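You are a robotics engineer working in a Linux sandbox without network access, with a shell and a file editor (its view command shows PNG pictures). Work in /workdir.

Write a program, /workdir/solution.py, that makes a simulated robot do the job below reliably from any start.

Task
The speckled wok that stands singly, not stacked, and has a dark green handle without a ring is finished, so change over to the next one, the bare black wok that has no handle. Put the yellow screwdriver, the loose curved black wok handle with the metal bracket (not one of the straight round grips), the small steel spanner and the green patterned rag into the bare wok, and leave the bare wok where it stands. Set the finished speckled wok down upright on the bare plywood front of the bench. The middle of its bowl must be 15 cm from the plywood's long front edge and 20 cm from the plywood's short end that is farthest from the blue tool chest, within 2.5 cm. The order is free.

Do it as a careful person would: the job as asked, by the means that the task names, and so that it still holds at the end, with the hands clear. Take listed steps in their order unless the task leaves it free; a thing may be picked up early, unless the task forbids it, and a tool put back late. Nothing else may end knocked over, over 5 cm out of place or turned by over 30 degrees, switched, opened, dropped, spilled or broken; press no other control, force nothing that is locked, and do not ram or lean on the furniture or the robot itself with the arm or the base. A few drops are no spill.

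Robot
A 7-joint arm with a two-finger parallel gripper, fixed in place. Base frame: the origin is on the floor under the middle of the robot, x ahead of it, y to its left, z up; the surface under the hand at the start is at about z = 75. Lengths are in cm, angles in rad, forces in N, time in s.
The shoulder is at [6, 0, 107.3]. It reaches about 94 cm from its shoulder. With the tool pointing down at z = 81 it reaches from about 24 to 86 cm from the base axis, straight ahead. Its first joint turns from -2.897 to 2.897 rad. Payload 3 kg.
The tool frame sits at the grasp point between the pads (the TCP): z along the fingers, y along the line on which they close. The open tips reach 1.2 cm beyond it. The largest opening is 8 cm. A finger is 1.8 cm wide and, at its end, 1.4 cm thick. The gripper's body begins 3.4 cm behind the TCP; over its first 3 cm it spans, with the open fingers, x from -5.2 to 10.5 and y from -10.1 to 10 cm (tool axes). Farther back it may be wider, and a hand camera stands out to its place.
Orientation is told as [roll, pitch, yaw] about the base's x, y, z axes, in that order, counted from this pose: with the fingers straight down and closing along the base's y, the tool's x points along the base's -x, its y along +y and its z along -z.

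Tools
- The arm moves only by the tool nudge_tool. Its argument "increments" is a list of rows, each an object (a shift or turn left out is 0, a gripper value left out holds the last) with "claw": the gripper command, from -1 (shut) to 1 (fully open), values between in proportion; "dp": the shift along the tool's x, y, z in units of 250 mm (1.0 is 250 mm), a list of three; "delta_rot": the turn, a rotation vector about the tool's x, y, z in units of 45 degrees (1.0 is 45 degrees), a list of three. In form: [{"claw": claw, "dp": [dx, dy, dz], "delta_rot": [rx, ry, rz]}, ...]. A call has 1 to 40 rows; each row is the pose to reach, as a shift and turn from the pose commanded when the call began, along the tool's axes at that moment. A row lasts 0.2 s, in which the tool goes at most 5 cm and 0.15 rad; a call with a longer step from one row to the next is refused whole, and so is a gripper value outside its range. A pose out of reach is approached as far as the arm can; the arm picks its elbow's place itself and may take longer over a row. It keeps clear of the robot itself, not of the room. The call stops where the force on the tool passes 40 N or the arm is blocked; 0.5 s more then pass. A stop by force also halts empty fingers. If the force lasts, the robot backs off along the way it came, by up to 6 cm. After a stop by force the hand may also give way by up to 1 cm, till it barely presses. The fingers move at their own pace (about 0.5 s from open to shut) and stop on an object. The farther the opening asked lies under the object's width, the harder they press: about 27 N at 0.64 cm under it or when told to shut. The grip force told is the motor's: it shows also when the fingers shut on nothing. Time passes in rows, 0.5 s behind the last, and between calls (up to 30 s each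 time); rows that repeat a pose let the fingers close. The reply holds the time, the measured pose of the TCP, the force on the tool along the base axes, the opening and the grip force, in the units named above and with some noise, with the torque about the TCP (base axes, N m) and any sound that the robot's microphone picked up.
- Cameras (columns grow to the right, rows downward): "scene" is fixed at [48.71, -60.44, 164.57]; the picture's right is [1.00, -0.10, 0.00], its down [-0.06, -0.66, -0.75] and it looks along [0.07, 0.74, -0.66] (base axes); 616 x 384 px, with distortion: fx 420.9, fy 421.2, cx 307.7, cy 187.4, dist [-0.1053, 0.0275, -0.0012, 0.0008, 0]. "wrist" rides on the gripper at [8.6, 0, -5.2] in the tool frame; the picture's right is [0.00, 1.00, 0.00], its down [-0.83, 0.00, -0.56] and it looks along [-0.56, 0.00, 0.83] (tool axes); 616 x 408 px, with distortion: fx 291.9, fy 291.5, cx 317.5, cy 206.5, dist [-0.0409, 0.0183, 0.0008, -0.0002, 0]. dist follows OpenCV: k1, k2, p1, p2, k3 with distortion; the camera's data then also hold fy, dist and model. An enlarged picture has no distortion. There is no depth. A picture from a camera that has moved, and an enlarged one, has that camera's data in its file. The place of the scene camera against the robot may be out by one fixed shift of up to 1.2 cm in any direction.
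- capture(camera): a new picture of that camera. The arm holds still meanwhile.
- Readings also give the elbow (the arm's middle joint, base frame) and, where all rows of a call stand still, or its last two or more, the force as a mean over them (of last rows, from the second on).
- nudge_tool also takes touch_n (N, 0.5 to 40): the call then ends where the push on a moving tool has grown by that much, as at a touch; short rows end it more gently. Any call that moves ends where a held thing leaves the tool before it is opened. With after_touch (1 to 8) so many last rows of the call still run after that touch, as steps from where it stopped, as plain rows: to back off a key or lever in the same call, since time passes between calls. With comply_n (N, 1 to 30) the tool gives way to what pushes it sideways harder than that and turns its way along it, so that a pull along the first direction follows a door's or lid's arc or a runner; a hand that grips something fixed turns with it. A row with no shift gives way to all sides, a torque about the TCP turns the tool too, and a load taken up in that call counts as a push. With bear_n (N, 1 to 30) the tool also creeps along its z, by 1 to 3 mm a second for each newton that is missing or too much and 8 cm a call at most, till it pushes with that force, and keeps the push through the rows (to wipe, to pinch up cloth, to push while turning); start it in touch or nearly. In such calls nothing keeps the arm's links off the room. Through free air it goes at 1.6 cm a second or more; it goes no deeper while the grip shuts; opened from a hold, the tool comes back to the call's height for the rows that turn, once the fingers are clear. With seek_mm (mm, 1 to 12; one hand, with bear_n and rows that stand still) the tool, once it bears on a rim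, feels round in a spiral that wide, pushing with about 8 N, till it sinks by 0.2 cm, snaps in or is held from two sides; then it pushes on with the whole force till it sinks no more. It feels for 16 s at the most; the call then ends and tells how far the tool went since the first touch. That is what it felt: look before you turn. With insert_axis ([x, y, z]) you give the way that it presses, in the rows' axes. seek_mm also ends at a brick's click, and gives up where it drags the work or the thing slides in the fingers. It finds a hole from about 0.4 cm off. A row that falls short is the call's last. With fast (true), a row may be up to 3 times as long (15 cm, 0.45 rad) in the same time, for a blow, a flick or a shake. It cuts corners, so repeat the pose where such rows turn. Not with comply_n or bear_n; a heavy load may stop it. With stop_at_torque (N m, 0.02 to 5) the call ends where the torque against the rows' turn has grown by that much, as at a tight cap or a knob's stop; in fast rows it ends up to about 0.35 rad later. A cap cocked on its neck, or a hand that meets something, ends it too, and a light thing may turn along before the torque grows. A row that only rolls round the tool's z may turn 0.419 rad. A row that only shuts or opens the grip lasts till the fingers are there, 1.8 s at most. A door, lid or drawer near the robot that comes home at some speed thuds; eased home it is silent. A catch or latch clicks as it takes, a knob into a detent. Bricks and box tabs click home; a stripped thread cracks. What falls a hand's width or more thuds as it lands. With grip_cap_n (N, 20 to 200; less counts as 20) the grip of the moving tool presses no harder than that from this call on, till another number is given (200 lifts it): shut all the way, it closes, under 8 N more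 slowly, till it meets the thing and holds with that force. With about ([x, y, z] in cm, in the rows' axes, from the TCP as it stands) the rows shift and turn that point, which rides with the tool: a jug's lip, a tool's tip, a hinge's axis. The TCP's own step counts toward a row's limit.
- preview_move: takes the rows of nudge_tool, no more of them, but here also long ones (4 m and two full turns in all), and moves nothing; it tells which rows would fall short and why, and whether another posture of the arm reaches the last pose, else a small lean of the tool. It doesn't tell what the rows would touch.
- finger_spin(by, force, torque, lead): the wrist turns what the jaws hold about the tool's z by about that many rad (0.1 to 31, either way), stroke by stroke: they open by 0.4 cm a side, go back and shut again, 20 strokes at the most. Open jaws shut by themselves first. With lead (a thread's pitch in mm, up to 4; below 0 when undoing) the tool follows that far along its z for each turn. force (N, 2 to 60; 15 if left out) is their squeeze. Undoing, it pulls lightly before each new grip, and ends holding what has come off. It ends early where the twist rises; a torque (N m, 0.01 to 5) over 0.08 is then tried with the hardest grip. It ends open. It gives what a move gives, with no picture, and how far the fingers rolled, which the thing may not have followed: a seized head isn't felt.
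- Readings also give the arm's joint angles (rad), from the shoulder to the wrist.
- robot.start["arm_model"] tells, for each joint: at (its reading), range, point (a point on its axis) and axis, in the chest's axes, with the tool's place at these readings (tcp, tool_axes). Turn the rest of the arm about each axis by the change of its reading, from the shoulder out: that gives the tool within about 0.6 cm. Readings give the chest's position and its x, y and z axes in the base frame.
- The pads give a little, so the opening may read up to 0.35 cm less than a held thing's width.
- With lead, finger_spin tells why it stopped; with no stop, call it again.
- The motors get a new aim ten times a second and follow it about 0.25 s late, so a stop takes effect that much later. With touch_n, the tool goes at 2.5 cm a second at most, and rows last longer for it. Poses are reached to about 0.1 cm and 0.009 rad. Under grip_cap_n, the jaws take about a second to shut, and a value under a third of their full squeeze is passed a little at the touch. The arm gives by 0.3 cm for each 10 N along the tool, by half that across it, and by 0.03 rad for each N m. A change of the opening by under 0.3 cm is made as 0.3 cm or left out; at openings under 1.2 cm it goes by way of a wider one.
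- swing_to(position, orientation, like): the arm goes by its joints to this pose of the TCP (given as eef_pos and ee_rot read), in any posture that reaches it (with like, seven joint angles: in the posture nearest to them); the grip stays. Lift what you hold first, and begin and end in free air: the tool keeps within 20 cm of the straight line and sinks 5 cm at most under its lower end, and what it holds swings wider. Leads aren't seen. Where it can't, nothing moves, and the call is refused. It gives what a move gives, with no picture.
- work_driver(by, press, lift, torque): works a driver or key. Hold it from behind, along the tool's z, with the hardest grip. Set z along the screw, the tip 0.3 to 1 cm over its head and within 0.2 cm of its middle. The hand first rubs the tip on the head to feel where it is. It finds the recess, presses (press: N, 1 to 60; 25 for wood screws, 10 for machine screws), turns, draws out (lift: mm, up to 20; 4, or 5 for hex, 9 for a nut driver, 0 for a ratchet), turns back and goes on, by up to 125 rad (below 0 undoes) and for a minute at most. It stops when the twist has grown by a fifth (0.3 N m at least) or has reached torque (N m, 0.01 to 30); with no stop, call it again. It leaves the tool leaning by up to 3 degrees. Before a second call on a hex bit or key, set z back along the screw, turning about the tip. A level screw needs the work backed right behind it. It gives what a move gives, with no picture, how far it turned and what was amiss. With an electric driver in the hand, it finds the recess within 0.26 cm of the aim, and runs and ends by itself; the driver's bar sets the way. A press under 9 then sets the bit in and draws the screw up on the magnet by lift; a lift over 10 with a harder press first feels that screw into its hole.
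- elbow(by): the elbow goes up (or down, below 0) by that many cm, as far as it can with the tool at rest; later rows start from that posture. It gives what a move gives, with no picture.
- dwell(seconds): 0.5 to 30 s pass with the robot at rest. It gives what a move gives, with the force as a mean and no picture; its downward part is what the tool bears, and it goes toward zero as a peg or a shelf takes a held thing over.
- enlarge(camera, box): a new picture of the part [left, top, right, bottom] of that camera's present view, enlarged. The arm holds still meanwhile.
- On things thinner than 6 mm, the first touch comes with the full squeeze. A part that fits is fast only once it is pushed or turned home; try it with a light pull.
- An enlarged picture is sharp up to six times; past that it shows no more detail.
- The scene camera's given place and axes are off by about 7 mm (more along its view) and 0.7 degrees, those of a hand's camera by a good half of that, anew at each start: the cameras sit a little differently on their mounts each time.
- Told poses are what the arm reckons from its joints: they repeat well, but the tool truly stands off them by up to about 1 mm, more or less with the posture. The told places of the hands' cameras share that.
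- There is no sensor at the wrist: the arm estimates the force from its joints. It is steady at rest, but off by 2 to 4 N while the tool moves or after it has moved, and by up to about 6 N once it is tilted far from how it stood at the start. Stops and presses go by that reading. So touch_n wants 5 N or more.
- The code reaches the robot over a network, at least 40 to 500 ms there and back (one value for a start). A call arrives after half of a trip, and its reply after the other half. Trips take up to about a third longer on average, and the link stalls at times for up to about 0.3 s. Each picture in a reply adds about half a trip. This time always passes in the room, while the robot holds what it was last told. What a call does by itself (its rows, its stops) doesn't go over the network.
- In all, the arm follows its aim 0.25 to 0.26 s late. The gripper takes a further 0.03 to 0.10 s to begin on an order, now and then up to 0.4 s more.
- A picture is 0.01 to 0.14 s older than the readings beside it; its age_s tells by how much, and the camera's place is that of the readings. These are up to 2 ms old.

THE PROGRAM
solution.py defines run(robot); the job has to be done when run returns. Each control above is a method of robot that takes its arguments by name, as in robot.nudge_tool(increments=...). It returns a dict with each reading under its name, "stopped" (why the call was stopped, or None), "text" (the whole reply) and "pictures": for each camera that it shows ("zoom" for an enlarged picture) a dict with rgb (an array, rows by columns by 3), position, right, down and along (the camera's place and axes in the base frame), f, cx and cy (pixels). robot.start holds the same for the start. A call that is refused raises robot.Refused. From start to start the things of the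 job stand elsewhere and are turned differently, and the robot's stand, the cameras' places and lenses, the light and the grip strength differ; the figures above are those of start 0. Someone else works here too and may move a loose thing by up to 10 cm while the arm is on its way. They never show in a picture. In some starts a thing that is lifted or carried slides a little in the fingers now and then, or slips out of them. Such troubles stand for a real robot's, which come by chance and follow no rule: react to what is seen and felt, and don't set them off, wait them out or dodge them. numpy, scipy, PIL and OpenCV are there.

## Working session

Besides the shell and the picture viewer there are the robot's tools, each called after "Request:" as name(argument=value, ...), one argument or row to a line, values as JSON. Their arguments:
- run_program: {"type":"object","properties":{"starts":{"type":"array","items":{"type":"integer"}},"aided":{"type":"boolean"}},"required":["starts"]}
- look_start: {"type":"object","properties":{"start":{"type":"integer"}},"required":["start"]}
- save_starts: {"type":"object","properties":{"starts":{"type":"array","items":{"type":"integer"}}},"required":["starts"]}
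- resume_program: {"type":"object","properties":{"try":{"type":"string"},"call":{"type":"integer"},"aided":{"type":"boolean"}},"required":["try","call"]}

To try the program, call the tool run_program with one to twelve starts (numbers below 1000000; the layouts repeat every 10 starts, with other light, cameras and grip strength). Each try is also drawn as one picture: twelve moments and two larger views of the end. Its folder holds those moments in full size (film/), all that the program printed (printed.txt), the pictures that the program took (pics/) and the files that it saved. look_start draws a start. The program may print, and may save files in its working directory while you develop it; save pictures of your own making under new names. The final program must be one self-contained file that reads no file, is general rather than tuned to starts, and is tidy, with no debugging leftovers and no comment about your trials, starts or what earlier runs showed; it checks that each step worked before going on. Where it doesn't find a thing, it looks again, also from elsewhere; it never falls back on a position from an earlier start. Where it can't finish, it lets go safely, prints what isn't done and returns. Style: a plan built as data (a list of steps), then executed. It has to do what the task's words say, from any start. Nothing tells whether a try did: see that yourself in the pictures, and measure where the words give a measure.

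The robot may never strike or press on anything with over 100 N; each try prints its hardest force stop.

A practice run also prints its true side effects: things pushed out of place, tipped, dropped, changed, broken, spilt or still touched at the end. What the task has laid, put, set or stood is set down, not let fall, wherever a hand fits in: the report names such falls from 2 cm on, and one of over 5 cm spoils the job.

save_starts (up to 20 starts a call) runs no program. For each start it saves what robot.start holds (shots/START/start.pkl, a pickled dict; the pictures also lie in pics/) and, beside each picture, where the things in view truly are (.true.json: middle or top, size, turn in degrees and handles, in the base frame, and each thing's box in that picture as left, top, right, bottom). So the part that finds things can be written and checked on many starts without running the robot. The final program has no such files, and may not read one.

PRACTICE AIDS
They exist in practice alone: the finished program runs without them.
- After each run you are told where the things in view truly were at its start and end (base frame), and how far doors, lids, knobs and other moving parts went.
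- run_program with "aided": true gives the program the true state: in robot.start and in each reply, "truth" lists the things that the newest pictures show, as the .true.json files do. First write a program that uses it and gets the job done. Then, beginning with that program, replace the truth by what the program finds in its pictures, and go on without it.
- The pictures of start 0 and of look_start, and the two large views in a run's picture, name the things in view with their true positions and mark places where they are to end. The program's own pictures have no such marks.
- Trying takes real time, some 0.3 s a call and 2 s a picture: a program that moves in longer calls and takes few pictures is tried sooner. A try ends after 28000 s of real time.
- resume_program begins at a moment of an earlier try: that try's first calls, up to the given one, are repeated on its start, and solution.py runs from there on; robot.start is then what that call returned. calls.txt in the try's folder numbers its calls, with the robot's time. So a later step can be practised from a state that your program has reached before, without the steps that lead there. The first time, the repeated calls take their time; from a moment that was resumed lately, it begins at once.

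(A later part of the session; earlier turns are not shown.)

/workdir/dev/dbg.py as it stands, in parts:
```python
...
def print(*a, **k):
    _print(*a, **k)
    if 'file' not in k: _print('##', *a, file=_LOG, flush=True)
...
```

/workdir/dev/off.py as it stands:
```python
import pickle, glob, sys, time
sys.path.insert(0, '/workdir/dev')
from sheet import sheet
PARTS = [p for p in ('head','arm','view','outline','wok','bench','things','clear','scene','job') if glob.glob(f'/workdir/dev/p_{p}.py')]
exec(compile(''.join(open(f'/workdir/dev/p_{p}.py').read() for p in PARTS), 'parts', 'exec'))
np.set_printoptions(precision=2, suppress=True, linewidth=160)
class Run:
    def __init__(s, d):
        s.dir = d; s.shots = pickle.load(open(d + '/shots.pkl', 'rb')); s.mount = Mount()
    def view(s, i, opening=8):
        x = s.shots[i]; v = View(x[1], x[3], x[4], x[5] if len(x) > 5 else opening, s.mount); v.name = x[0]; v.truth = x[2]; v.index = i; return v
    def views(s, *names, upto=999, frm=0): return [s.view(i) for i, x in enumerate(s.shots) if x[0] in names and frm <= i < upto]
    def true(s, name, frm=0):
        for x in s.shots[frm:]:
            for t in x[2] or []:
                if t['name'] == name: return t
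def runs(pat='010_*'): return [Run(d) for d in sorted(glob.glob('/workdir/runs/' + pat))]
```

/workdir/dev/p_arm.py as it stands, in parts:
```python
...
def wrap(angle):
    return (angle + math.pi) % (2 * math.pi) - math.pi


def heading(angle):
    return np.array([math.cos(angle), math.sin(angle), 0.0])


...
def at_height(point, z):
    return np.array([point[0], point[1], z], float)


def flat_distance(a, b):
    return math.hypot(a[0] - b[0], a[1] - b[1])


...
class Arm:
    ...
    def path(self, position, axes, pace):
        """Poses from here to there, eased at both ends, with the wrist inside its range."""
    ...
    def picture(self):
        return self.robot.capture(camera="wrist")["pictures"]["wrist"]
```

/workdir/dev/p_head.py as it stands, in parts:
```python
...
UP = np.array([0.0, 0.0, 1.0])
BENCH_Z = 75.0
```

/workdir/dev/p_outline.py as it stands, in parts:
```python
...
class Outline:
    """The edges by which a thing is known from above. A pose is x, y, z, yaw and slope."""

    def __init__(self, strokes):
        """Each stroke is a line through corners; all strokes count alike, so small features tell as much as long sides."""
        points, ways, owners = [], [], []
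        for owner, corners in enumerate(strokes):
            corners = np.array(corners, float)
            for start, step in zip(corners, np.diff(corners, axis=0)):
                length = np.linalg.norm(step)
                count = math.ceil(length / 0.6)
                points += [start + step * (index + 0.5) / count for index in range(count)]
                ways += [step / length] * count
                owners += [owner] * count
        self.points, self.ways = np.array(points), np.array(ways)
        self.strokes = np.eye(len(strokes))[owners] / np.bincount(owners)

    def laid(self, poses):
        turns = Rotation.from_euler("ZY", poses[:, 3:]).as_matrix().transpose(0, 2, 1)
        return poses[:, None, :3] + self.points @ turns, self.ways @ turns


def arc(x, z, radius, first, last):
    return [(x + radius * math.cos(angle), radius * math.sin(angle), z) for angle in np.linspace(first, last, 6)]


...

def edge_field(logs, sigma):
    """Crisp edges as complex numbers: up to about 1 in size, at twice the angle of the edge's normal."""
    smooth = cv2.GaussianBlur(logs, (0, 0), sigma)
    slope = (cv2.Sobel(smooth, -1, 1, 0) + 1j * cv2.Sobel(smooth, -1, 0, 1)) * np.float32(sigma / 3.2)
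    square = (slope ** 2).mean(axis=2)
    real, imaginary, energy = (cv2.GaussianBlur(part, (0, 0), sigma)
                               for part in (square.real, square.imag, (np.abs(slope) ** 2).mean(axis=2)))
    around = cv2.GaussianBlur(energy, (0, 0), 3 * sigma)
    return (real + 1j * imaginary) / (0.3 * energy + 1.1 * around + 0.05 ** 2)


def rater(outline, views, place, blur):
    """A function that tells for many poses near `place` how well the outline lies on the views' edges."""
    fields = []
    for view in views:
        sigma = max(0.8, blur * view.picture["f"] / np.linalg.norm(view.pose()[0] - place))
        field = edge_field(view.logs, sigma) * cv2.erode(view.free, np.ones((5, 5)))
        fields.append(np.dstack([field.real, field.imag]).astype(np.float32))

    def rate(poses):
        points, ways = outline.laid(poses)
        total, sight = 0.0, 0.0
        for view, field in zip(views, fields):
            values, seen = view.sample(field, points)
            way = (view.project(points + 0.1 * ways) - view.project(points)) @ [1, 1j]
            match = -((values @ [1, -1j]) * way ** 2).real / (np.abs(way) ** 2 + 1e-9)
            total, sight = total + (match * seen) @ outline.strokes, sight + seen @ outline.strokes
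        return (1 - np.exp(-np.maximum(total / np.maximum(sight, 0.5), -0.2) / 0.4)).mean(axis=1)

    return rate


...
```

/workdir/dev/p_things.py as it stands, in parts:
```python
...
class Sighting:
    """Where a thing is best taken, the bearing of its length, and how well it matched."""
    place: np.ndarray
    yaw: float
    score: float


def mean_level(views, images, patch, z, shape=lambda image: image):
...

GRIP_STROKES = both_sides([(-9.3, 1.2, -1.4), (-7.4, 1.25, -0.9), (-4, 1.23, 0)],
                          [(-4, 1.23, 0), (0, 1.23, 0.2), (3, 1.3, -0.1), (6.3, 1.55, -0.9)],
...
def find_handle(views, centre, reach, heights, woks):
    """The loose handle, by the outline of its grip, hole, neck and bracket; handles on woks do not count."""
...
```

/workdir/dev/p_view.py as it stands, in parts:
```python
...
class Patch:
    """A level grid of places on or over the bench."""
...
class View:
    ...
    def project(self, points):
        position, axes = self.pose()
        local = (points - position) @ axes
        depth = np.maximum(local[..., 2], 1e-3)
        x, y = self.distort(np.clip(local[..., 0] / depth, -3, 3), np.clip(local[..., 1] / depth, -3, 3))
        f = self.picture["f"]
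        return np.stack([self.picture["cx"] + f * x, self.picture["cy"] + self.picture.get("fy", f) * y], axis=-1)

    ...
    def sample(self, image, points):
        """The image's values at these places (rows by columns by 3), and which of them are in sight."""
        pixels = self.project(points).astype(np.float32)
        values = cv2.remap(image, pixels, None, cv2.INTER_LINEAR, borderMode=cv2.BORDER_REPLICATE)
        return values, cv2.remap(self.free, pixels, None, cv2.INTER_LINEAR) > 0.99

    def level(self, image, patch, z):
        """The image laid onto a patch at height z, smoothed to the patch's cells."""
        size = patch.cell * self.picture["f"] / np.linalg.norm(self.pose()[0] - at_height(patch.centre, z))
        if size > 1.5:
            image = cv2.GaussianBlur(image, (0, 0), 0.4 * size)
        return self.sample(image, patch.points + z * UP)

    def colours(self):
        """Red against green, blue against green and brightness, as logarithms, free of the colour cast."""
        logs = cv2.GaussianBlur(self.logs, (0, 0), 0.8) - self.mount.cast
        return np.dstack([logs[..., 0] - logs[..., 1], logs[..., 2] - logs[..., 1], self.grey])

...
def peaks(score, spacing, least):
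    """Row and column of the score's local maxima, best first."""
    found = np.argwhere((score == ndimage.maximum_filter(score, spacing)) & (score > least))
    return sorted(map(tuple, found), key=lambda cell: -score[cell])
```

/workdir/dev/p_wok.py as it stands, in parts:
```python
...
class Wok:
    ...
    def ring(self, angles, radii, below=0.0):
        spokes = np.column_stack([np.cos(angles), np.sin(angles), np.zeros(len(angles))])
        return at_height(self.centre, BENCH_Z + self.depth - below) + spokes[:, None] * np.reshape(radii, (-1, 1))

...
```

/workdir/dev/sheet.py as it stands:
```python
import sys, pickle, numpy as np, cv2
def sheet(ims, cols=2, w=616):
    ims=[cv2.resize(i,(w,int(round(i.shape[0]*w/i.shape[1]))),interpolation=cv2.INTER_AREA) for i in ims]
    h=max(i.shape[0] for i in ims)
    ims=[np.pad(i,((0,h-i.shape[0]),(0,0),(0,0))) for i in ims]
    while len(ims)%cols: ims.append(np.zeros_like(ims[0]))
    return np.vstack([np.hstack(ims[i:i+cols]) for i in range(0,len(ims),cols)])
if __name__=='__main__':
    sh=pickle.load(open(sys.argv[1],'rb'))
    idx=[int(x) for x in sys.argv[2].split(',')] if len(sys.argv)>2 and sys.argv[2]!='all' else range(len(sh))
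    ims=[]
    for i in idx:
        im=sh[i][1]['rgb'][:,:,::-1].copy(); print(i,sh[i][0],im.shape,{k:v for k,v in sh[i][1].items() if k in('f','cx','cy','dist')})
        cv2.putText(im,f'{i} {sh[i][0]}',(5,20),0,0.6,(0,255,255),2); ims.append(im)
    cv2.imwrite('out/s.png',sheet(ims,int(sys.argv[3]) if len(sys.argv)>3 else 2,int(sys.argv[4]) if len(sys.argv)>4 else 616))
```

```bash
cd /workdir; python3 - <<'E'
import pickle,cv2,numpy as np,sys
sys.path.insert(0,'dev')
from sheet import sheet
sh=pickle.load(open('runs/012_start0/shots.pkl','rb'))
ims=[]
for i in (13,15,16,17,19,21):
    im=sh[i][1]['rgb'][90:330,140:500,::-1].copy(); im=cv2.resize(im,None,fx=1.7,fy=1.7,interpolation=cv2.INTER_CUBIC); cv2.putText(im,str(i),(5,20),0,0.6,(0,255,255),2); ims.append(im)
cv2.imwrite('out/s.png',sheet(ims,2,612))
E
```

```text
(no output)
```

View /workdir/out/s.png

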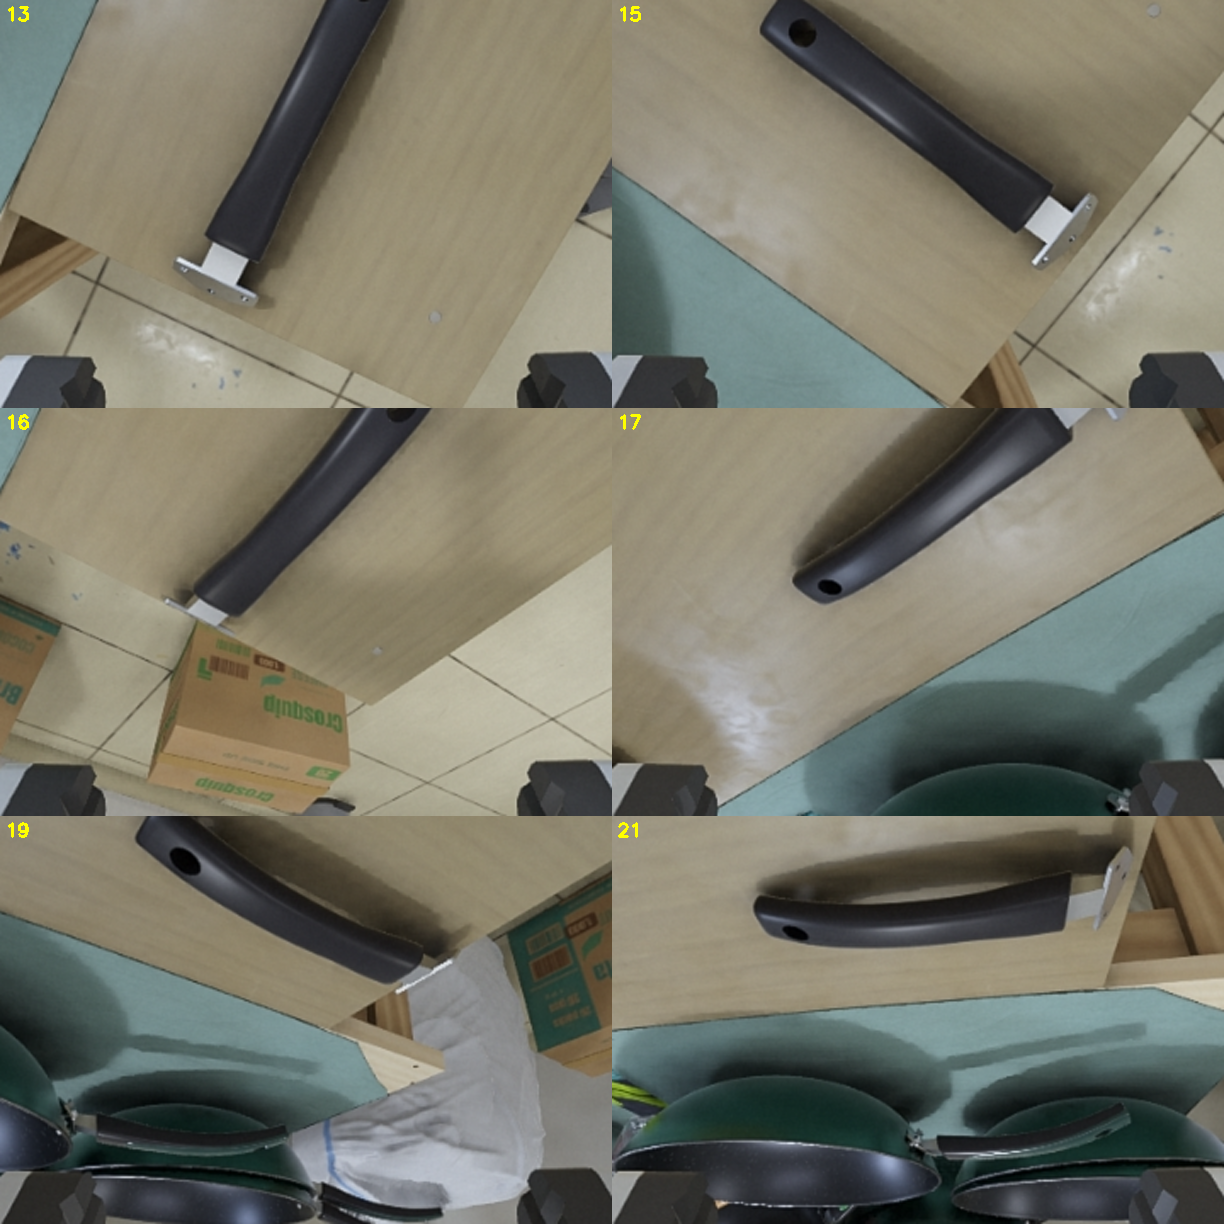

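```bash
cd /workdir; python3 - <<'E'
import pickle,cv2,numpy as np,sys
sys.path.insert(0,'dev')
from sheet import sheet
sh=pickle.load(open('runs/012_start0/shots.pkl','rb'))
ims=[]
for i in (23,24,25,26,27,28):
    im=sh[i][1]['rgb'][:,:,::-1]
    im=(cv2.resize(im[20:260,140:500],None,fx=1.7,fy=1.7,interpolation=cv2.INTER_CUBIC) if sh[i][0]!='near' else im).copy(); cv2.putText(im,str(i),(5,20),0,0.6,(0,255,255),2); ims.append(im)
cv2.imwrite('out/s.png',sheet(ims,3,500))
E
```

```text
(no output)
```

View /workdir/out/s.png

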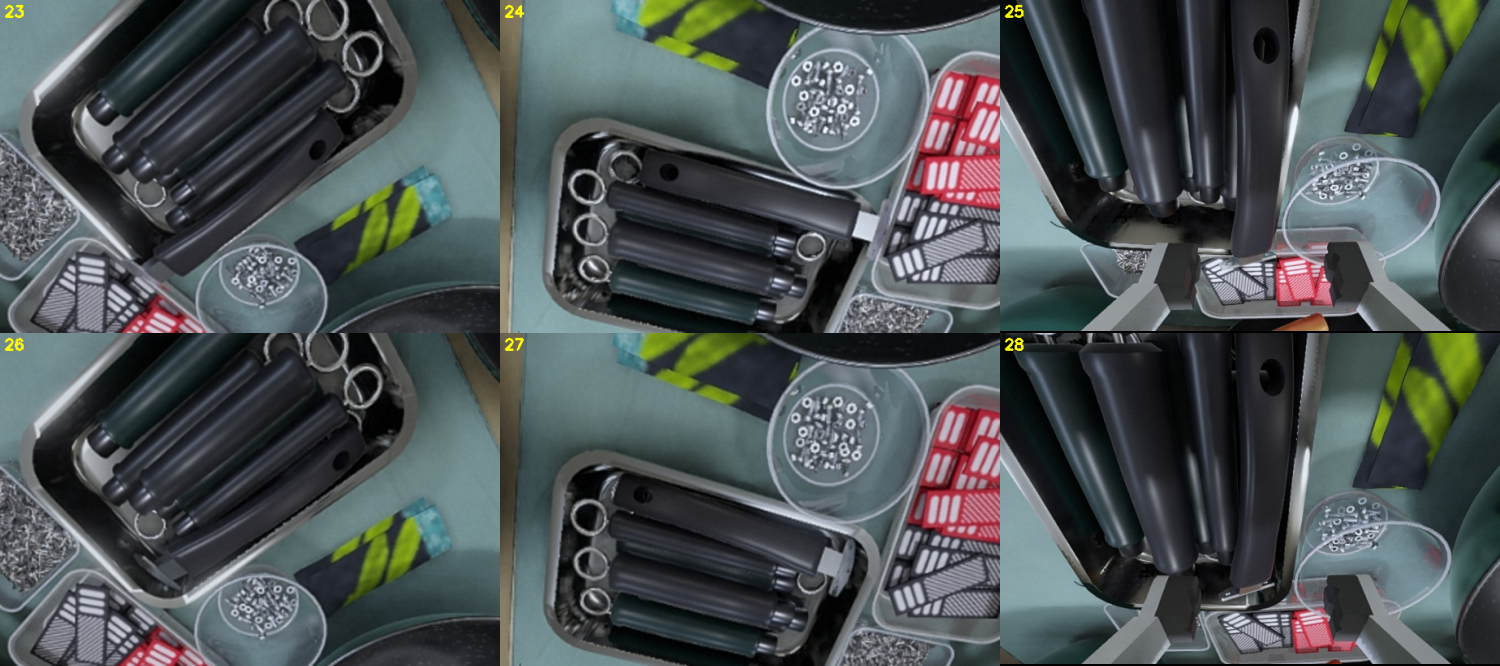

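```bash
cd /workdir; cat > dev/t_hull.py <<'E'
exec(open('dev/off.py').read())
r = runs('012_*')[0]
m = [s for s in r.shots if s[0]=='mount'][0]; r.mount.error, r.mount.cast = m[1], m[2]
views = [r.view(i) for i in range(13,23)]
s = find_handle(views[:3], np.array([13.5,54,0]), 5, [77.0,77.6], [])
print(s)
O = s.place - 1.5*heading(s.yaw); X = heading(s.yaw); Y = heading(s.yaw+math.pi/2)
xs=np.arange(-11,11,0.08); ys=np.arange(-3,3,0.08); zs=np.arange(75,80.5,0.08)
G = at_height(O,0) + xs[:,None,None,None]*X + ys[None,:,None,None]*Y + zs[None,None,:,None]*UP
miss=np.zeros(G.shape[:3])
for v in views:
    c=v.colours(); fg=((c[...,1]-c[...,0]>-0.12)).astype(np.float32)
    val,seen=v.sample(fg,G.reshape(len(xs),-1,3))
    miss+=((val<0.5)&seen).reshape(miss.shape)
H=miss<1
for x in np.arange(-10,10.1,1.0):
    i=np.argmin(abs(xs-x)); j,k=np.nonzero(H[i])
    if len(j): print('x %.1f y %.2f..%.2f (w %.2f)  z %.2f..%.2f'%(x,ys[j.min()],ys[j.max()],ys[j.max()]-ys[j.min()]+.08,zs[k.min()],zs[k.max()]), 'mid col z', zs[np.nonzero(H[i,(j.min()+j.max())//2])[0][[0,-1]]] if H[i,(j.min()+j.max())//2].any() else '')
print('O',O,'yaw',s.yaw)
top=H.any(2).T; side=H.any(1).T[::-1]
im=np.vstack([top,np.ones((2,len(xs))),side]).astype(np.uint8)*255
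secs=np.hstack([H[np.argmin(abs(xs-x))].T[::-1] for x in (-7,-3,1,5)]).astype(np.uint8)*255
im=np.vstack([im,secs[:,:len(xs)]])
cv2.imwrite('out/s.png',cv2.resize(im,None,fx=3,fy=3,interpolation=cv2.INTER_NEAREST))
E
python3 dev/t_hull.py
```

```text
Sighting(place=array([11.88, 56.07, 77.59]), yaw=np.float64(2.348008728600256), score=np.float64(0.8881400269243315))
x -9.0 y -1.16..1.16 (w 2.40)  z 75.00..77.40 mid col z [75.24 77.08]
x -8.0 y -1.16..1.16 (w 2.40)  z 75.56..77.64 mid col z 
x -7.0 y -1.16..1.16 (w 2.40)  z 75.08..78.28 mid col z [76.36 77.88]
x -6.0 y -1.16..1.16 (w 2.40)  z 75.40..78.52 mid col z [75.96 78.12]
x -5.0 y -1.08..1.16 (w 2.32)  z 75.64..78.68 mid col z [76.2  78.44]
x -4.0 y -1.08..1.08 (w 2.24)  z 75.72..78.92 mid col z [76.36 78.36]
x -3.0 y -1.08..1.08 (w 2.24)  z 75.88..79.00 mid col z [76.36 78.6 ]
x -2.0 y -1.08..1.08 (w 2.24)  z 76.04..79.08 mid col z [76.52 78.6 ]
x -1.0 y -1.08..1.08 (w 2.24)  z 75.96..79.00 mid col z [76.52 78.68]
x 0.0 y -1.08..1.08 (w 2.24)  z 75.96..79.08 mid col z [76.44 78.68]
x 1.0 y -1.00..1.08 (w 2.16)  z 75.96..79.00 mid col z [76.52 78.6 ]
x 2.0 y -1.08..1.08 (w 2.24)  z 75.88..79.00 mid col z [76.28 78.6 ]
x 3.0 y -1.16..1.16 (w 2.40)  z 75.80..79.08 mid col z [76.28 78.6 ]
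x 4.0 y -1.32..1.24 (w 2.64)  z 75.56..79.08 mid col z [76.04 78.6 ]
x 5.0 y -1.32..1.32 (w 2.72)  z 75.40..78.60 mid col z [75.96 78.44]
x 6.0 y -1.24..1.24 (w 2.56)  z 75.40..78.20 mid col z [76.04 77.96]
x 7.0 y -0.92..0.84 (w 1.84)  z 75.72..77.56 mid col z [76.52 77.56]
x 8.0 y -2.04..1.24 (w 3.36)  z 75.96..76.92 mid col z [75.96 76.76]
O [12.94 55.   77.59] yaw 2.348008728600256
```

View /workdir/out/s.png

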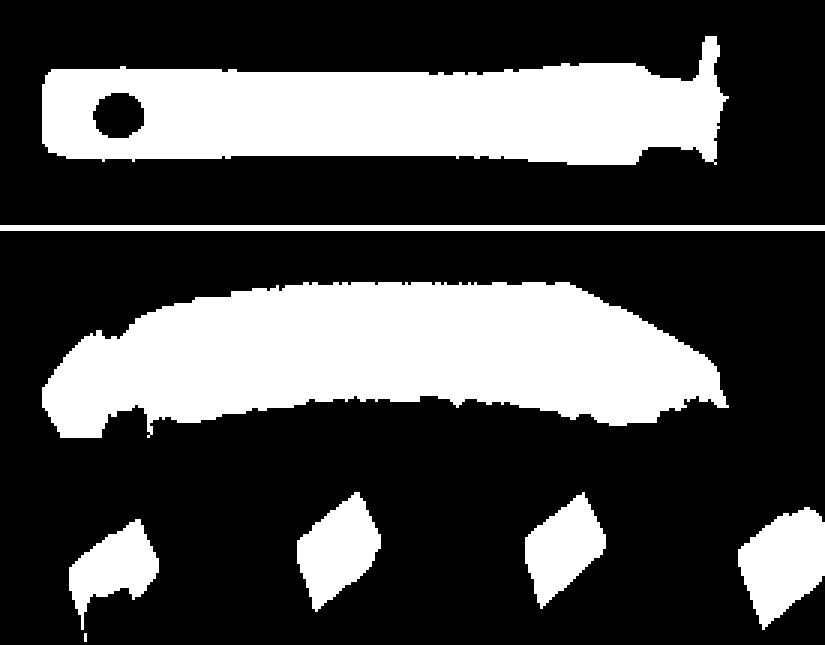

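```bash
cd /workdir; cat > dev/t_tri.py <<'E'
exec(open('dev/off.py').read())
r = runs('012_*')[0]
m = [s for s in r.shots if s[0]=='mount'][0]; r.mount.error, r.mount.cast = m[1], m[2]
O=np.array([12.94,55.0,77.55]); yaw=2.348; R=np.column_stack([heading(yaw),heading(yaw+math.pi/2),UP])
plate=eval(sys.argv[1]); neck=eval(sys.argv[2])
ims=[]
for i in (13,14,15,16,18,20,21,22):
    v=r.view(i); c=v.project(O+R@[7.5,0,-1]); k=9; x0,y0=int(c[0])-35,int(c[1])-30
    if i==22: k=4.5; x0,y0=int(c[0])-70,int(c[1])-60
    M=np.array([[k,0,-k*x0],[0,k,-k*y0]],float)
    im=cv2.warpAffine(v.picture['rgb'][:,:,::-1].copy(),M,(630,540),flags=cv2.INTER_CUBIC)
    for col,pts in (((0,0,255),plate),((0,255,0),neck)):
      for p in pts:
        for s in (1,-1):
            q=(v.project(O+R@(np.array(p)*[1,s,1]))-[x0,y0])*k; cv2.circle(im,tuple(int(a) for a in q),4,col,-1)
    cv2.putText(im,str(i),(5,25),0,0.9,(0,255,255),2); ims.append(im)
cv2.imwrite('out/s.png',sheet(ims,4,380))
E
python3 dev/t_tri.py "[(8.05,2.3,-0.3),(8.4,2.3,-1.2),(9.0,0.6,-2.5)]" "[(6.4,0.95,-0.1),(7.9,0.95,-0.3),(6.3,0.95,-1.1),(6.4,1.5,-0.6)]"
```

```text
(no output)
```

View /workdir/out/s.png

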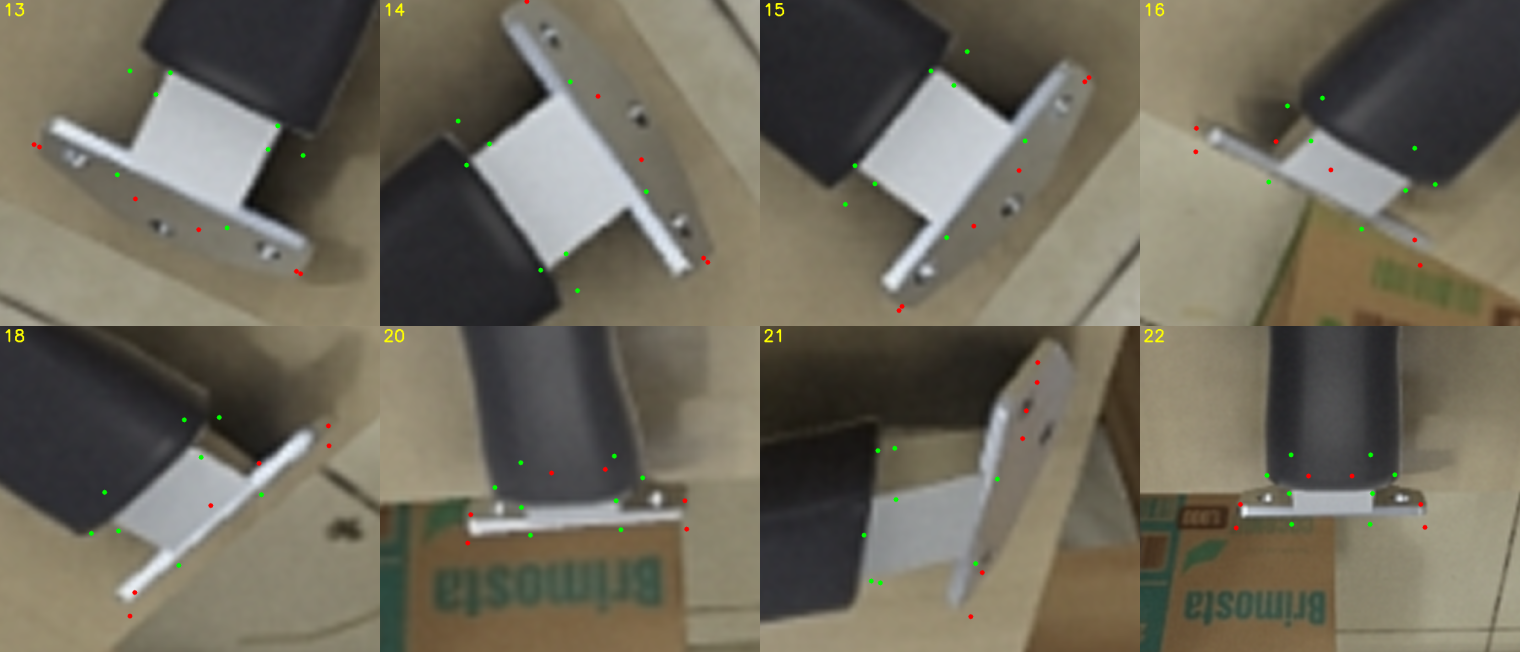

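```bash
cd /workdir; cat > dev/t_tri2.py <<'E'
exec(open('dev/off.py').read())
r = runs('012_*')[0]
m = [s for s in r.shots if s[0]=='mount'][0]; r.mount.error, r.mount.cast = m[1], m[2]
O=np.array([12.94,55.0,77.55]); yaw=2.348; R=np.column_stack([heading(yaw),heading(yaw+math.pi/2),UP])
order=[13,14,15,16,18,20,21,22]; V={i:r.view(i) for i in order}
def px(i,p):
    n=order.index(i); c=V[i].project(O+R@[7.5,0,-1]); x0,y0=int(c[0])-35,int(c[1])-30
    return np.array([x0+(p[0]-380*(n%4))*630/380/9, y0+(p[1]-326*(n//4))*630/380/9])
obs={'plate top':{13:[(52,122),(305,245)],14:[(507,20),(683,270)],15:[(1070,66),(888,286)],16:[(1213,136)],18:[(308,436),(122,595)],21:[(1000,407),(955,598)]},
'neck root':{13:[(170,68),(281,126)],14:[(472,158),(550,268)],15:[(938,67),(860,168)],16:[(1317,128),(1410,184)],18:[(193,448),(118,521)],21:[(872,500),(866,582)]},
'neck plate':{13:[(132,150),(244,207)],14:[(556,92),(631,205)],15:[(1012,121),(932,221)],18:[(250,477),(170,551)],21:[(983,475),(965,560)]},
'rivet':{13:[(76,159),(267,252)],14:[(552,37),(682,224)],15:[(1063,104),(926,273)],21:[(1027,406),(987,558)]},
'rivet mid':{13:[(160,227)],14:[(640,114)],15:[(1011,208)],21:[(1046,434)]},
'plate side':{13:[(40,150),(300,275)],14:[(530,0),(712,255)],15:[(1094,80),(905,308)],21:[(1052,341)],18:[(333,424)]},
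'neck under':{21:[(878,430)]}}
for name,o in obs.items():
    def res(p): return np.concatenate([min((V[i].project(O+R@(p*[1,s,1]))-px(i,q) for s in (1,-1)),key=np.linalg.norm) for i,qs in o.items() for q in qs])
    if name=='neck under':
        f=optimize.least_squares(lambda a:res(np.array([a[0],0.88,a[1]])),[6.3,-1.2])
    else: f=optimize.least_squares(res,[7.5,1.0,-0.5])
    print(name,f.x,np.abs(f.fun).max().round(1))
E
python3 dev/t_tri2.py
```

```text
plate top [ 7.77  2.19 -0.56] 1.1
neck root [ 6.1   0.95 -0.13] 2.3
neck plate [ 7.65  0.97 -0.47] 1.5
rivet [ 8.3   1.69 -1.  ] 1.2
rivet mid [ 9.11  0.01 -1.98] 0.6
plate side [ 8.61  2.36 -1.51] 0.9
neck under [ 6.39 -1.59] 0.0
```

```bash
cd /workdir; cp -r dev dev_bak1; python3 - <<'E'
import re
p='dev/p_outline.py'; s=open(p).read()
s=s.replace('A pose is x, y, z, yaw and slope.','A pose is x, y, z, yaw, slope and roll.')
s=s.replace('Rotation.from_euler("ZY", poses[:, 3:])','Rotation.from_euler("ZYX", poses[:, 3:])')
s=s.replace('''    def __init__(self, strokes):
        """Each stroke is a line through corners; all strokes count alike, so small features tell as much as long sides."""
''','''    def __init__(self, strokes, roll=0.0):
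        """Each stroke is a line through corners. All count alike, so small features tell as much as long sides."""
        self.roll = roll
''')
a=s.index('def arc('); b=s.index('def edge_field')
s=s[:a]+s[b:]
a=s.index('def rater(')
s=s[:a]+'''def rater(views, place, blur):
    """A function that tells for many poses near `place` how well an outline lies on the views' edges."""
    fields = []
    for view in views:
        sigma = max(0.8, blur * view.picture["f"] / np.linalg.norm(view.pose()[0] - place))
        field = edge_field(view.logs, sigma) * cv2.erode(view.free, np.ones((5, 5)))
        fields.append(np.dstack([field.real, field.imag]).astype(np.float32))

    def rate(outline, poses):
        points, ways = outline.laid(poses)
        total, sight = 0.0, 0.0
        for view, field in zip(views, fields):
            values, seen = view.sample(field, points)
            way = (view.project(points + 0.1 * ways) - view.project(points)) @ [1, 1j]
            match = -((values @ [1, -1j]) * way ** 2).real / (np.abs(way) ** 2 + 1e-9)
            total, sight = total + (match * seen) @ outline.strokes, sight + seen @ outline.strokes
        return (1 - np.exp(-np.maximum(total / np.maximum(sight, 0.5), -0.2) / 0.4)).mean(axis=1)

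    return rate


def scan(outlines, views, patch, heights, count):
    """Rough poses for each outline within the patch, as pairs of outline and pose."""
    shape = [fft.next_fast_len(size + int(10 / patch.cell)) for size in patch.shape]
    spectra, seeds = [], []
    for z in heights:
        total, sight = np.zeros(patch.shape, np.complex64), np.zeros(patch.shape, np.float32)
        for view in views:
            logs, seen = view.level(view.logs, patch, z)
            seen = ndimage.binary_erosion(seen, iterations=2)
            total += edge_field(logs, 0.8) * seen
            sight += seen
        spectra.append(fft.fft2(total / np.maximum(sight, 1), shape))
    spectra = np.array(spectra)
    for outline in outlines:
        best, found = np.full(patch.shape, -1.0), np.zeros(patch.shape + (2,))
        for turn in np.arange(0, 2 * math.pi, 0.07):
            points, ways = (each[0] for each in outline.laid(np.array([[0, 0, 0, turn - patch.turn, 0, outline.roll]])))
            kernel = np.zeros(shape, np.complex64)
            columns, rows = np.round(points[:, :2] / patch.cell).astype(int).T
            np.add.at(kernel, (rows, columns), -outline.strokes.mean(axis=1) * (ways[:, :2] @ [1, 1j]) ** 2)
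            scores = fft.ifft2(spectra * fft.fft2(kernel).conj()).real[:, :patch.shape[0], :patch.shape[1]]
            for z, score in zip(heights, scores):
                found[score > best] = z, turn
                best = np.maximum(best, score)
        seeds += [(outline, np.array([*patch.points[cell][:2], *found[cell], 0.0, outline.roll]))
                  for cell in peaks(best, int(2.5 / patch.cell), 0.1)[:count]]
    return seeds


def settle(views, seeds):
    """The score and pose of the best fit near any of these seeds."""
    random = np.random.default_rng(0)
    for blur, share, kept in ((0.2, 1.0, 8), (0.09, 0.4, 1)):
        rate, fits = rater(views, seeds[0][1][:3], blur), []
        for outline, pose in seeds:
            width = share * np.array([0.4, 0.4, 0.7, 0.05, 0.1, 0.15])
            for _ in range(7):
                tries = pose + width * random.normal(size=(160, 6))
                good = tries[np.argsort(-rate(outline, tries))[:16]]
                pose, width = good.mean(axis=0), 0.4 * width + 0.6 * good.std(axis=0)
            fits.append((rate(outline, pose[None])[0], outline, pose))
        fits.sort(key=lambda fit: -fit[0])
        seeds = [fit[1:] for fit in fits[:kept]]
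    return fits[0][0], fits[0][2]
'''
open(p,'w').write(s)
p='dev/p_things.py'; s=open(p).read()
a=s.index('GRIP_STROKES = ')
s=s[:a]+'''# Sections of a wok handle from its tail to its bracket: x, z, half width and half thickness.
GRIP_SECTIONS = np.array([(-9.5, -1.6, 1.2, 0.65), (-7.5, -0.9, 1.24, 0.75), (-4.0, -0.2, 1.2, 0.8),
                          (0.0, 0.0, 1.17, 0.85), (3.0, -0.15, 1.3, 0.9), (6.1, -0.6, 1.52, 1.0)])
NECK_SECTIONS = np.array([(6.2, -0.8, 1.1, 0.75), (7.65, -1.1, 1.1, 0.75)])
BRACKET_CORNERS = np.array([(7.8, 0.0, -0.56), (7.8, 2.25, -0.56), (8.5, 2.35, -1.45), (9.5, 0.7, -2.55)])


def flank(sections, angle):
    """The line along a bar of rounded sections that lies farthest out at this angle about its length."""
    x, z, *halves = sections.T
    pull = np.array(halves) * [[math.cos(angle)], [math.sin(angle)]]
    out = np.array(halves) * np.sign(pull) * np.abs(pull) ** 0.5 / (np.abs(pull) ** 1.5).sum(axis=0) ** (1 / 3)
    return np.column_stack([x, out[0], z + out[1]])


def handle_outline(roll, bracket=True):
    """A wok handle as it shows from above when it is rolled by so much about its length."""
    face = np.sign(math.cos(roll)) * (abs(math.cos(roll)) > 0.6)
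    strokes = [[flank(GRIP_SECTIONS, angle - roll)[end] for angle in (0.4, 1.1, 2.0, 2.7)] for end in (0, -1)]
    for side in (1, -1):
        angle = (1 - side) * math.pi / 2 - roll
        edge = flank(GRIP_SECTIONS, angle)
        strokes += [edge[:3], edge[2:], flank(NECK_SECTIONS, angle)]
        if face:
            strokes.append([(-7.65 + 0.62 * math.cos(turn), 0.62 * side * math.sin(turn), 0.7 * face - 0.95)
                            for turn in np.linspace(0, math.pi, 6)])
        if bracket and (face or side * math.sin(roll) > 0):
            corners = BRACKET_CORNERS * [1, side, 1]
            strokes += [corners[:2], corners[2:]] if face else [corners[1:3], corners[2:]]
    return Outline(strokes, roll)


FIXED_HANDLE = handle_outline(0.0, bracket=False)
LOOSE_OUTLINES = [handle_outline(step * math.pi / 6) for step in range(12)]


def find_handle(views, centre, reach, heights, woks, outlines=LOOSE_OUTLINES):
    """The loose handle, by the outline of its grip, hole, neck and bracket; handles on woks do not count."""
    seeds = [(outline, pose) for outline, pose in scan(outlines, views, Patch(centre, reach + 10, 0.25), heights, 6)
             if all(flat_distance(pose[:3] + (wok.radius + 8.2) * heading(pose[3]), wok.centre) > 4 for wok in woks)]
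    if not seeds:
        return None
    score, pose = settle(views, seeds)
    return Sighting(pose[:3], pose[3], score, pose)


def handle_bearing(views, wok):
    """The bearing of the handle that is fixed to this wok, and how well it matched."""
    angles = np.arange(0, 2 * math.pi, 0.008)
    middles = wok.ring(angles, wok.radius + 8.2, below=0.7)[:, 0]
    poses = np.column_stack([middles, angles + math.pi, np.tile([0.04, 0.0], (len(angles), 1))])
    scores = rater(views, at_height(wok.centre, BENCH_Z + wok.depth), 0.15)(FIXED_HANDLE, poses)
    return wrap(angles[scores.argmax()]), scores.max()
'''
s=s.replace("    score: float\n","    score: float\n    pose: np.ndarray = None\n",1)
open(p,'w').write(s)
E
cat > dev/t_h3.py <<'E'
exec(open('dev/off.py').read())
def load(p):
    r = runs(p)[0]; m = [s for s in r.shots if s[0]=='mount'][0]; r.mount.error, r.mount.cast = m[1], m[2]; return r
a,b=load('011_*'),load('012_*')
H=tuple(np.arange(76.5,85,1.4))
if __name__=='__main__':
  for r,idx in ((a,(54,55)),(a,(57,58)),(a,(59,60)),(a,(57,58,59,60)),(b,(13,14)),(b,(23,24)),(b,(23,24,25)),(b,(26,27)),(b,(26,27,28))):
    vs=[r.view(i) for i in idx]; t=min([t for t in vs[0].truth if t['name']=='wok handle'],key=lambda t:abs(t['tilt']-12)<0.1)
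    t0=time.time(); s=find_handle(vs,np.array(t['centre']),6,H,[])
    print(idx,'true',t['handles'][0],t['yaw'],t['tilt'],'| est',s.pose[:3],np.degrees([wrap(x) for x in s.pose[3:]]).round(),round(s.score,2),f'{time.time()-t0:.0f}s')
E
python3 dev/t_h3.py
```

```text
(54, 55) true [66.7, 48.8, 81.8] -133.0 14 | est [65.78 47.75 81.97] [-135.    1.   -9.] 0.74 5s
(57, 58) true [66.0, 47.0, 79.6] -124.0 135 | est [64.87 46.14 79.59] [-130.    4. -135.] 0.75 4s
(59, 60) true [66.0, 47.0, 79.6] -124.0 135 | est [65.08 45.9  79.49] [-131.    2. -136.] 0.73 4s
(57, 58, 59, 60) true [66.0, 47.0, 79.6] -124.0 135 | est [64.95 46.1  79.67] [-130.    4. -136.] 0.73 7s
(13, 14) true [13.8, 54.0, 77.4] 135.0 13 | est [13.1  54.76 77.88] [135.  -3.  -5.] 0.81 5s
(23, 24) true [68.6, 44.3, 80.9] 50.0 23 | est [74.26 32.61 77.23] [-138.   -3.  -66.] 0.71 5s
(23, 24, 25) true [68.6, 44.3, 80.9] 50.0 23 | est [74.29 32.6  77.17] [-138.   -3.  -67.] 0.71 6s
(26, 27) true [67.6, 42.4, 80.0] 46.0 26 | est [68.09 43.65 78.49] [  40.   -1. -138.] 0.71 4s
(26, 27, 28) true [67.6, 42.4, 80.0] 46.0 26 | est [68.37 43.17 80.28] [ 41.  -1. -18.] 0.7 5s
```

```bash
cd /workdir; cat > dev/t_h4.py <<'E'
sys_name=__name__; __name__='x'
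exec(open('dev/t_h3.py').read())
def overlay(v,pose,k=4,col=(0,255,0),centre=None):
    o=handle_outline(round(pose[5]/(math.pi/6))*math.pi/6); pts=v.project(o.laid(pose[None])[0][0])
    c=v.project(pose[:3]); x0,y0=c[0]-115,c[1]-85
    im=cv2.warpAffine(v.picture['rgb'][:,:,::-1].copy(),np.array([[k,0,-k*x0],[0,k,-k*y0]],float),(230*k,170*k),flags=cv2.INTER_CUBIC)
    im=(255*(im/255.)**0.7).astype(np.uint8)
    for q in (pts-[x0,y0])*k: cv2.circle(im,tuple(int(a) for a in q),2,col,-1)
    return im
if sys_name=='__main__':
  ims=[]
  for r,idx,seed in ((b,(23,24),[74.26,32.61,77.23,-138,-3,-66]),(b,(23,24),[69.2,45,81,47,-8,-20]),(b,(26,27),[68.37,43.17,80.28,41,-1,-18])):
    vs=[r.view(i) for i in idx]; p=np.array(seed,float); p[3:]=np.radians(p[3:])
    sc,p=settle(vs,[(handle_outline(round(p[5]/(math.pi/6))*math.pi/6),p)]*4); print(round(sc,2),p[:3],np.degrees(p[3:]).round())
    ims+=[overlay(v,p) for v in vs]
  cv2.imwrite('out/s.png',sheet(ims,2,700))
E
python3 dev/t_h4.py
```

```text
0.71 [74.27 32.63 77.24] [-138.   -4.  -66.]
0.65 [69.53 45.17 81.13] [ 46.  -2. -15.]
0.7 [68.29 43.24 80.32] [ 42.  -2. -25.]
```

View /workdir/out/s.png

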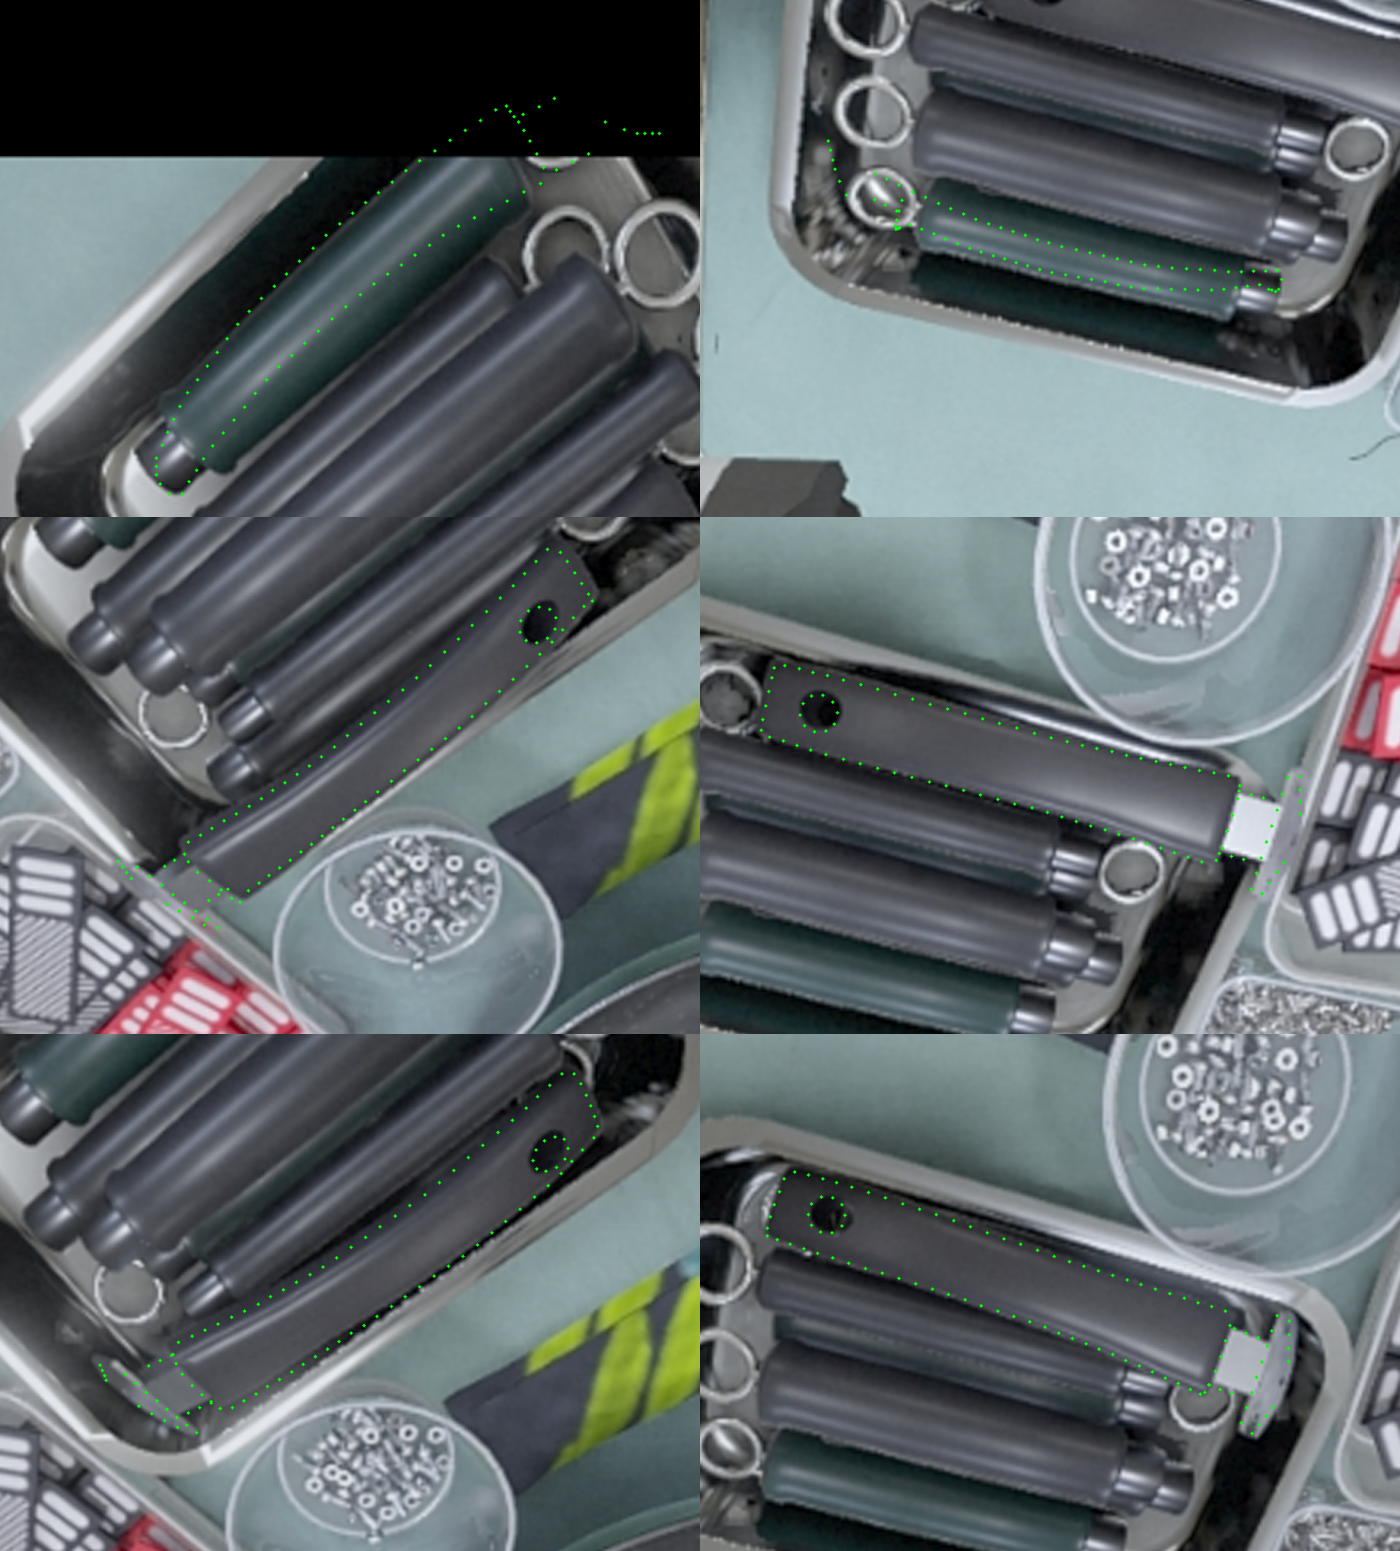

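```bash
cd /workdir; cat > dev/t_h5.py <<'E'
__name__='x'
exec(open('dev/t_h3.py').read())
def inside(pose):
    xs=np.arange(-6.3,5.6,0.8); sec=np.column_stack([np.interp(xs,GRIP_SECTIONS[:,0],GRIP_SECTIONS[:,k]) for k in range(4)])
    pts=np.vstack([flank(sec*[1,1,.75,.75],a-pose[5]) for a in (1.1,1.57,2.04)])
    return pose[:3]+pts@Rotation.from_euler('ZYX',pose[3:]).as_matrix().T
for r,idx,seed in ((b,(23,24),[74.26,32.61,77.23,-138,-3,-66]),(b,(23,24),[69.53,45.17,81.13,46,-2,-15]),(b,(26,27),[68.29,43.24,80.32,42,-2,-25]),(a,(54,55),[65.78,47.75,81.97,-135,1,-9]),(a,(57,58),[64.87,46.14,79.59,-130,4,-135]),(b,(13,15),[13.1,54.76,77.88,135,-3,-5]),
   (a,(54,55),[65,43.2,79.4,45,0,0]),(a,(54,55),[67.9,41.4,80,45,0,0])):
    p=np.array(seed,float); p[3:]=np.radians(p[3:]); out=[]
    for i in idx:
        v=r.view(i); pts=inside(p)[None]; c,seen=v.sample(v.colours(),pts); f=edge_field(v.logs,0.85); e=v.sample(np.abs(f).astype(np.float32),pts)[0]
        out.append(f'tint {np.median(c[seen],axis=0)} sd {c[seen].std(axis=0)} edge {e[seen].mean():.2f}')
    print(seed[:2],' | '.join(out))
E
python3 dev/t_h5.py
```

```text
[74.26, 32.61] tint [-0.16  0.05  4.29] sd [0.05 0.02 0.2 ] edge 0.62 | tint [-0.18  0.04  4.32] sd [0.03 0.02 0.14] edge 0.24
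[69.53, 45.17] tint [0.02 0.06 4.19] sd [0.01 0.02 0.27] edge 0.38 | tint [0.01 0.06 4.33] sd [0.01 0.02 0.26] edge 0.29
[68.29, 43.24] tint [0.02 0.06 4.12] sd [0.01 0.01 0.05] edge 0.32 | tint [0.02 0.06 4.15] sd [0.01 0.01 0.3 ] edge 0.33
[65.78, 47.75] tint [0.02 0.07 4.69] sd [0.01 0.02 0.24] edge 0.38 | tint [0.01 0.09 4.48] sd [0.01 0.02 0.21] edge 0.28
[64.87, 46.14] tint [0.03 0.06 4.33] sd [0.01 0.01 0.21] edge 0.43 | tint [0.03 0.05 4.35] sd [0.01 0.01 0.11] edge 0.50
[13.1, 54.76] tint [0.02 0.06 4.13] sd [0.01 0.01 0.18] edge 0.28 | tint [0.02 0.05 4.18] sd [0.01 0.02 0.24] edge 0.24
[65, 43.2] tint [0.01 0.07 4.42] sd [0.02 0.03 0.32] edge 0.69 | tint [0.01 0.09 4.21] sd [0.02 0.02 0.23] edge 0.57
[67.9, 41.4] tint [0.01 0.07 4.66] sd [0.02 0.02 0.28] edge 0.47 | tint [0.01 0.08 4.51] sd [0.02 0.02 0.24] edge 0.44
```

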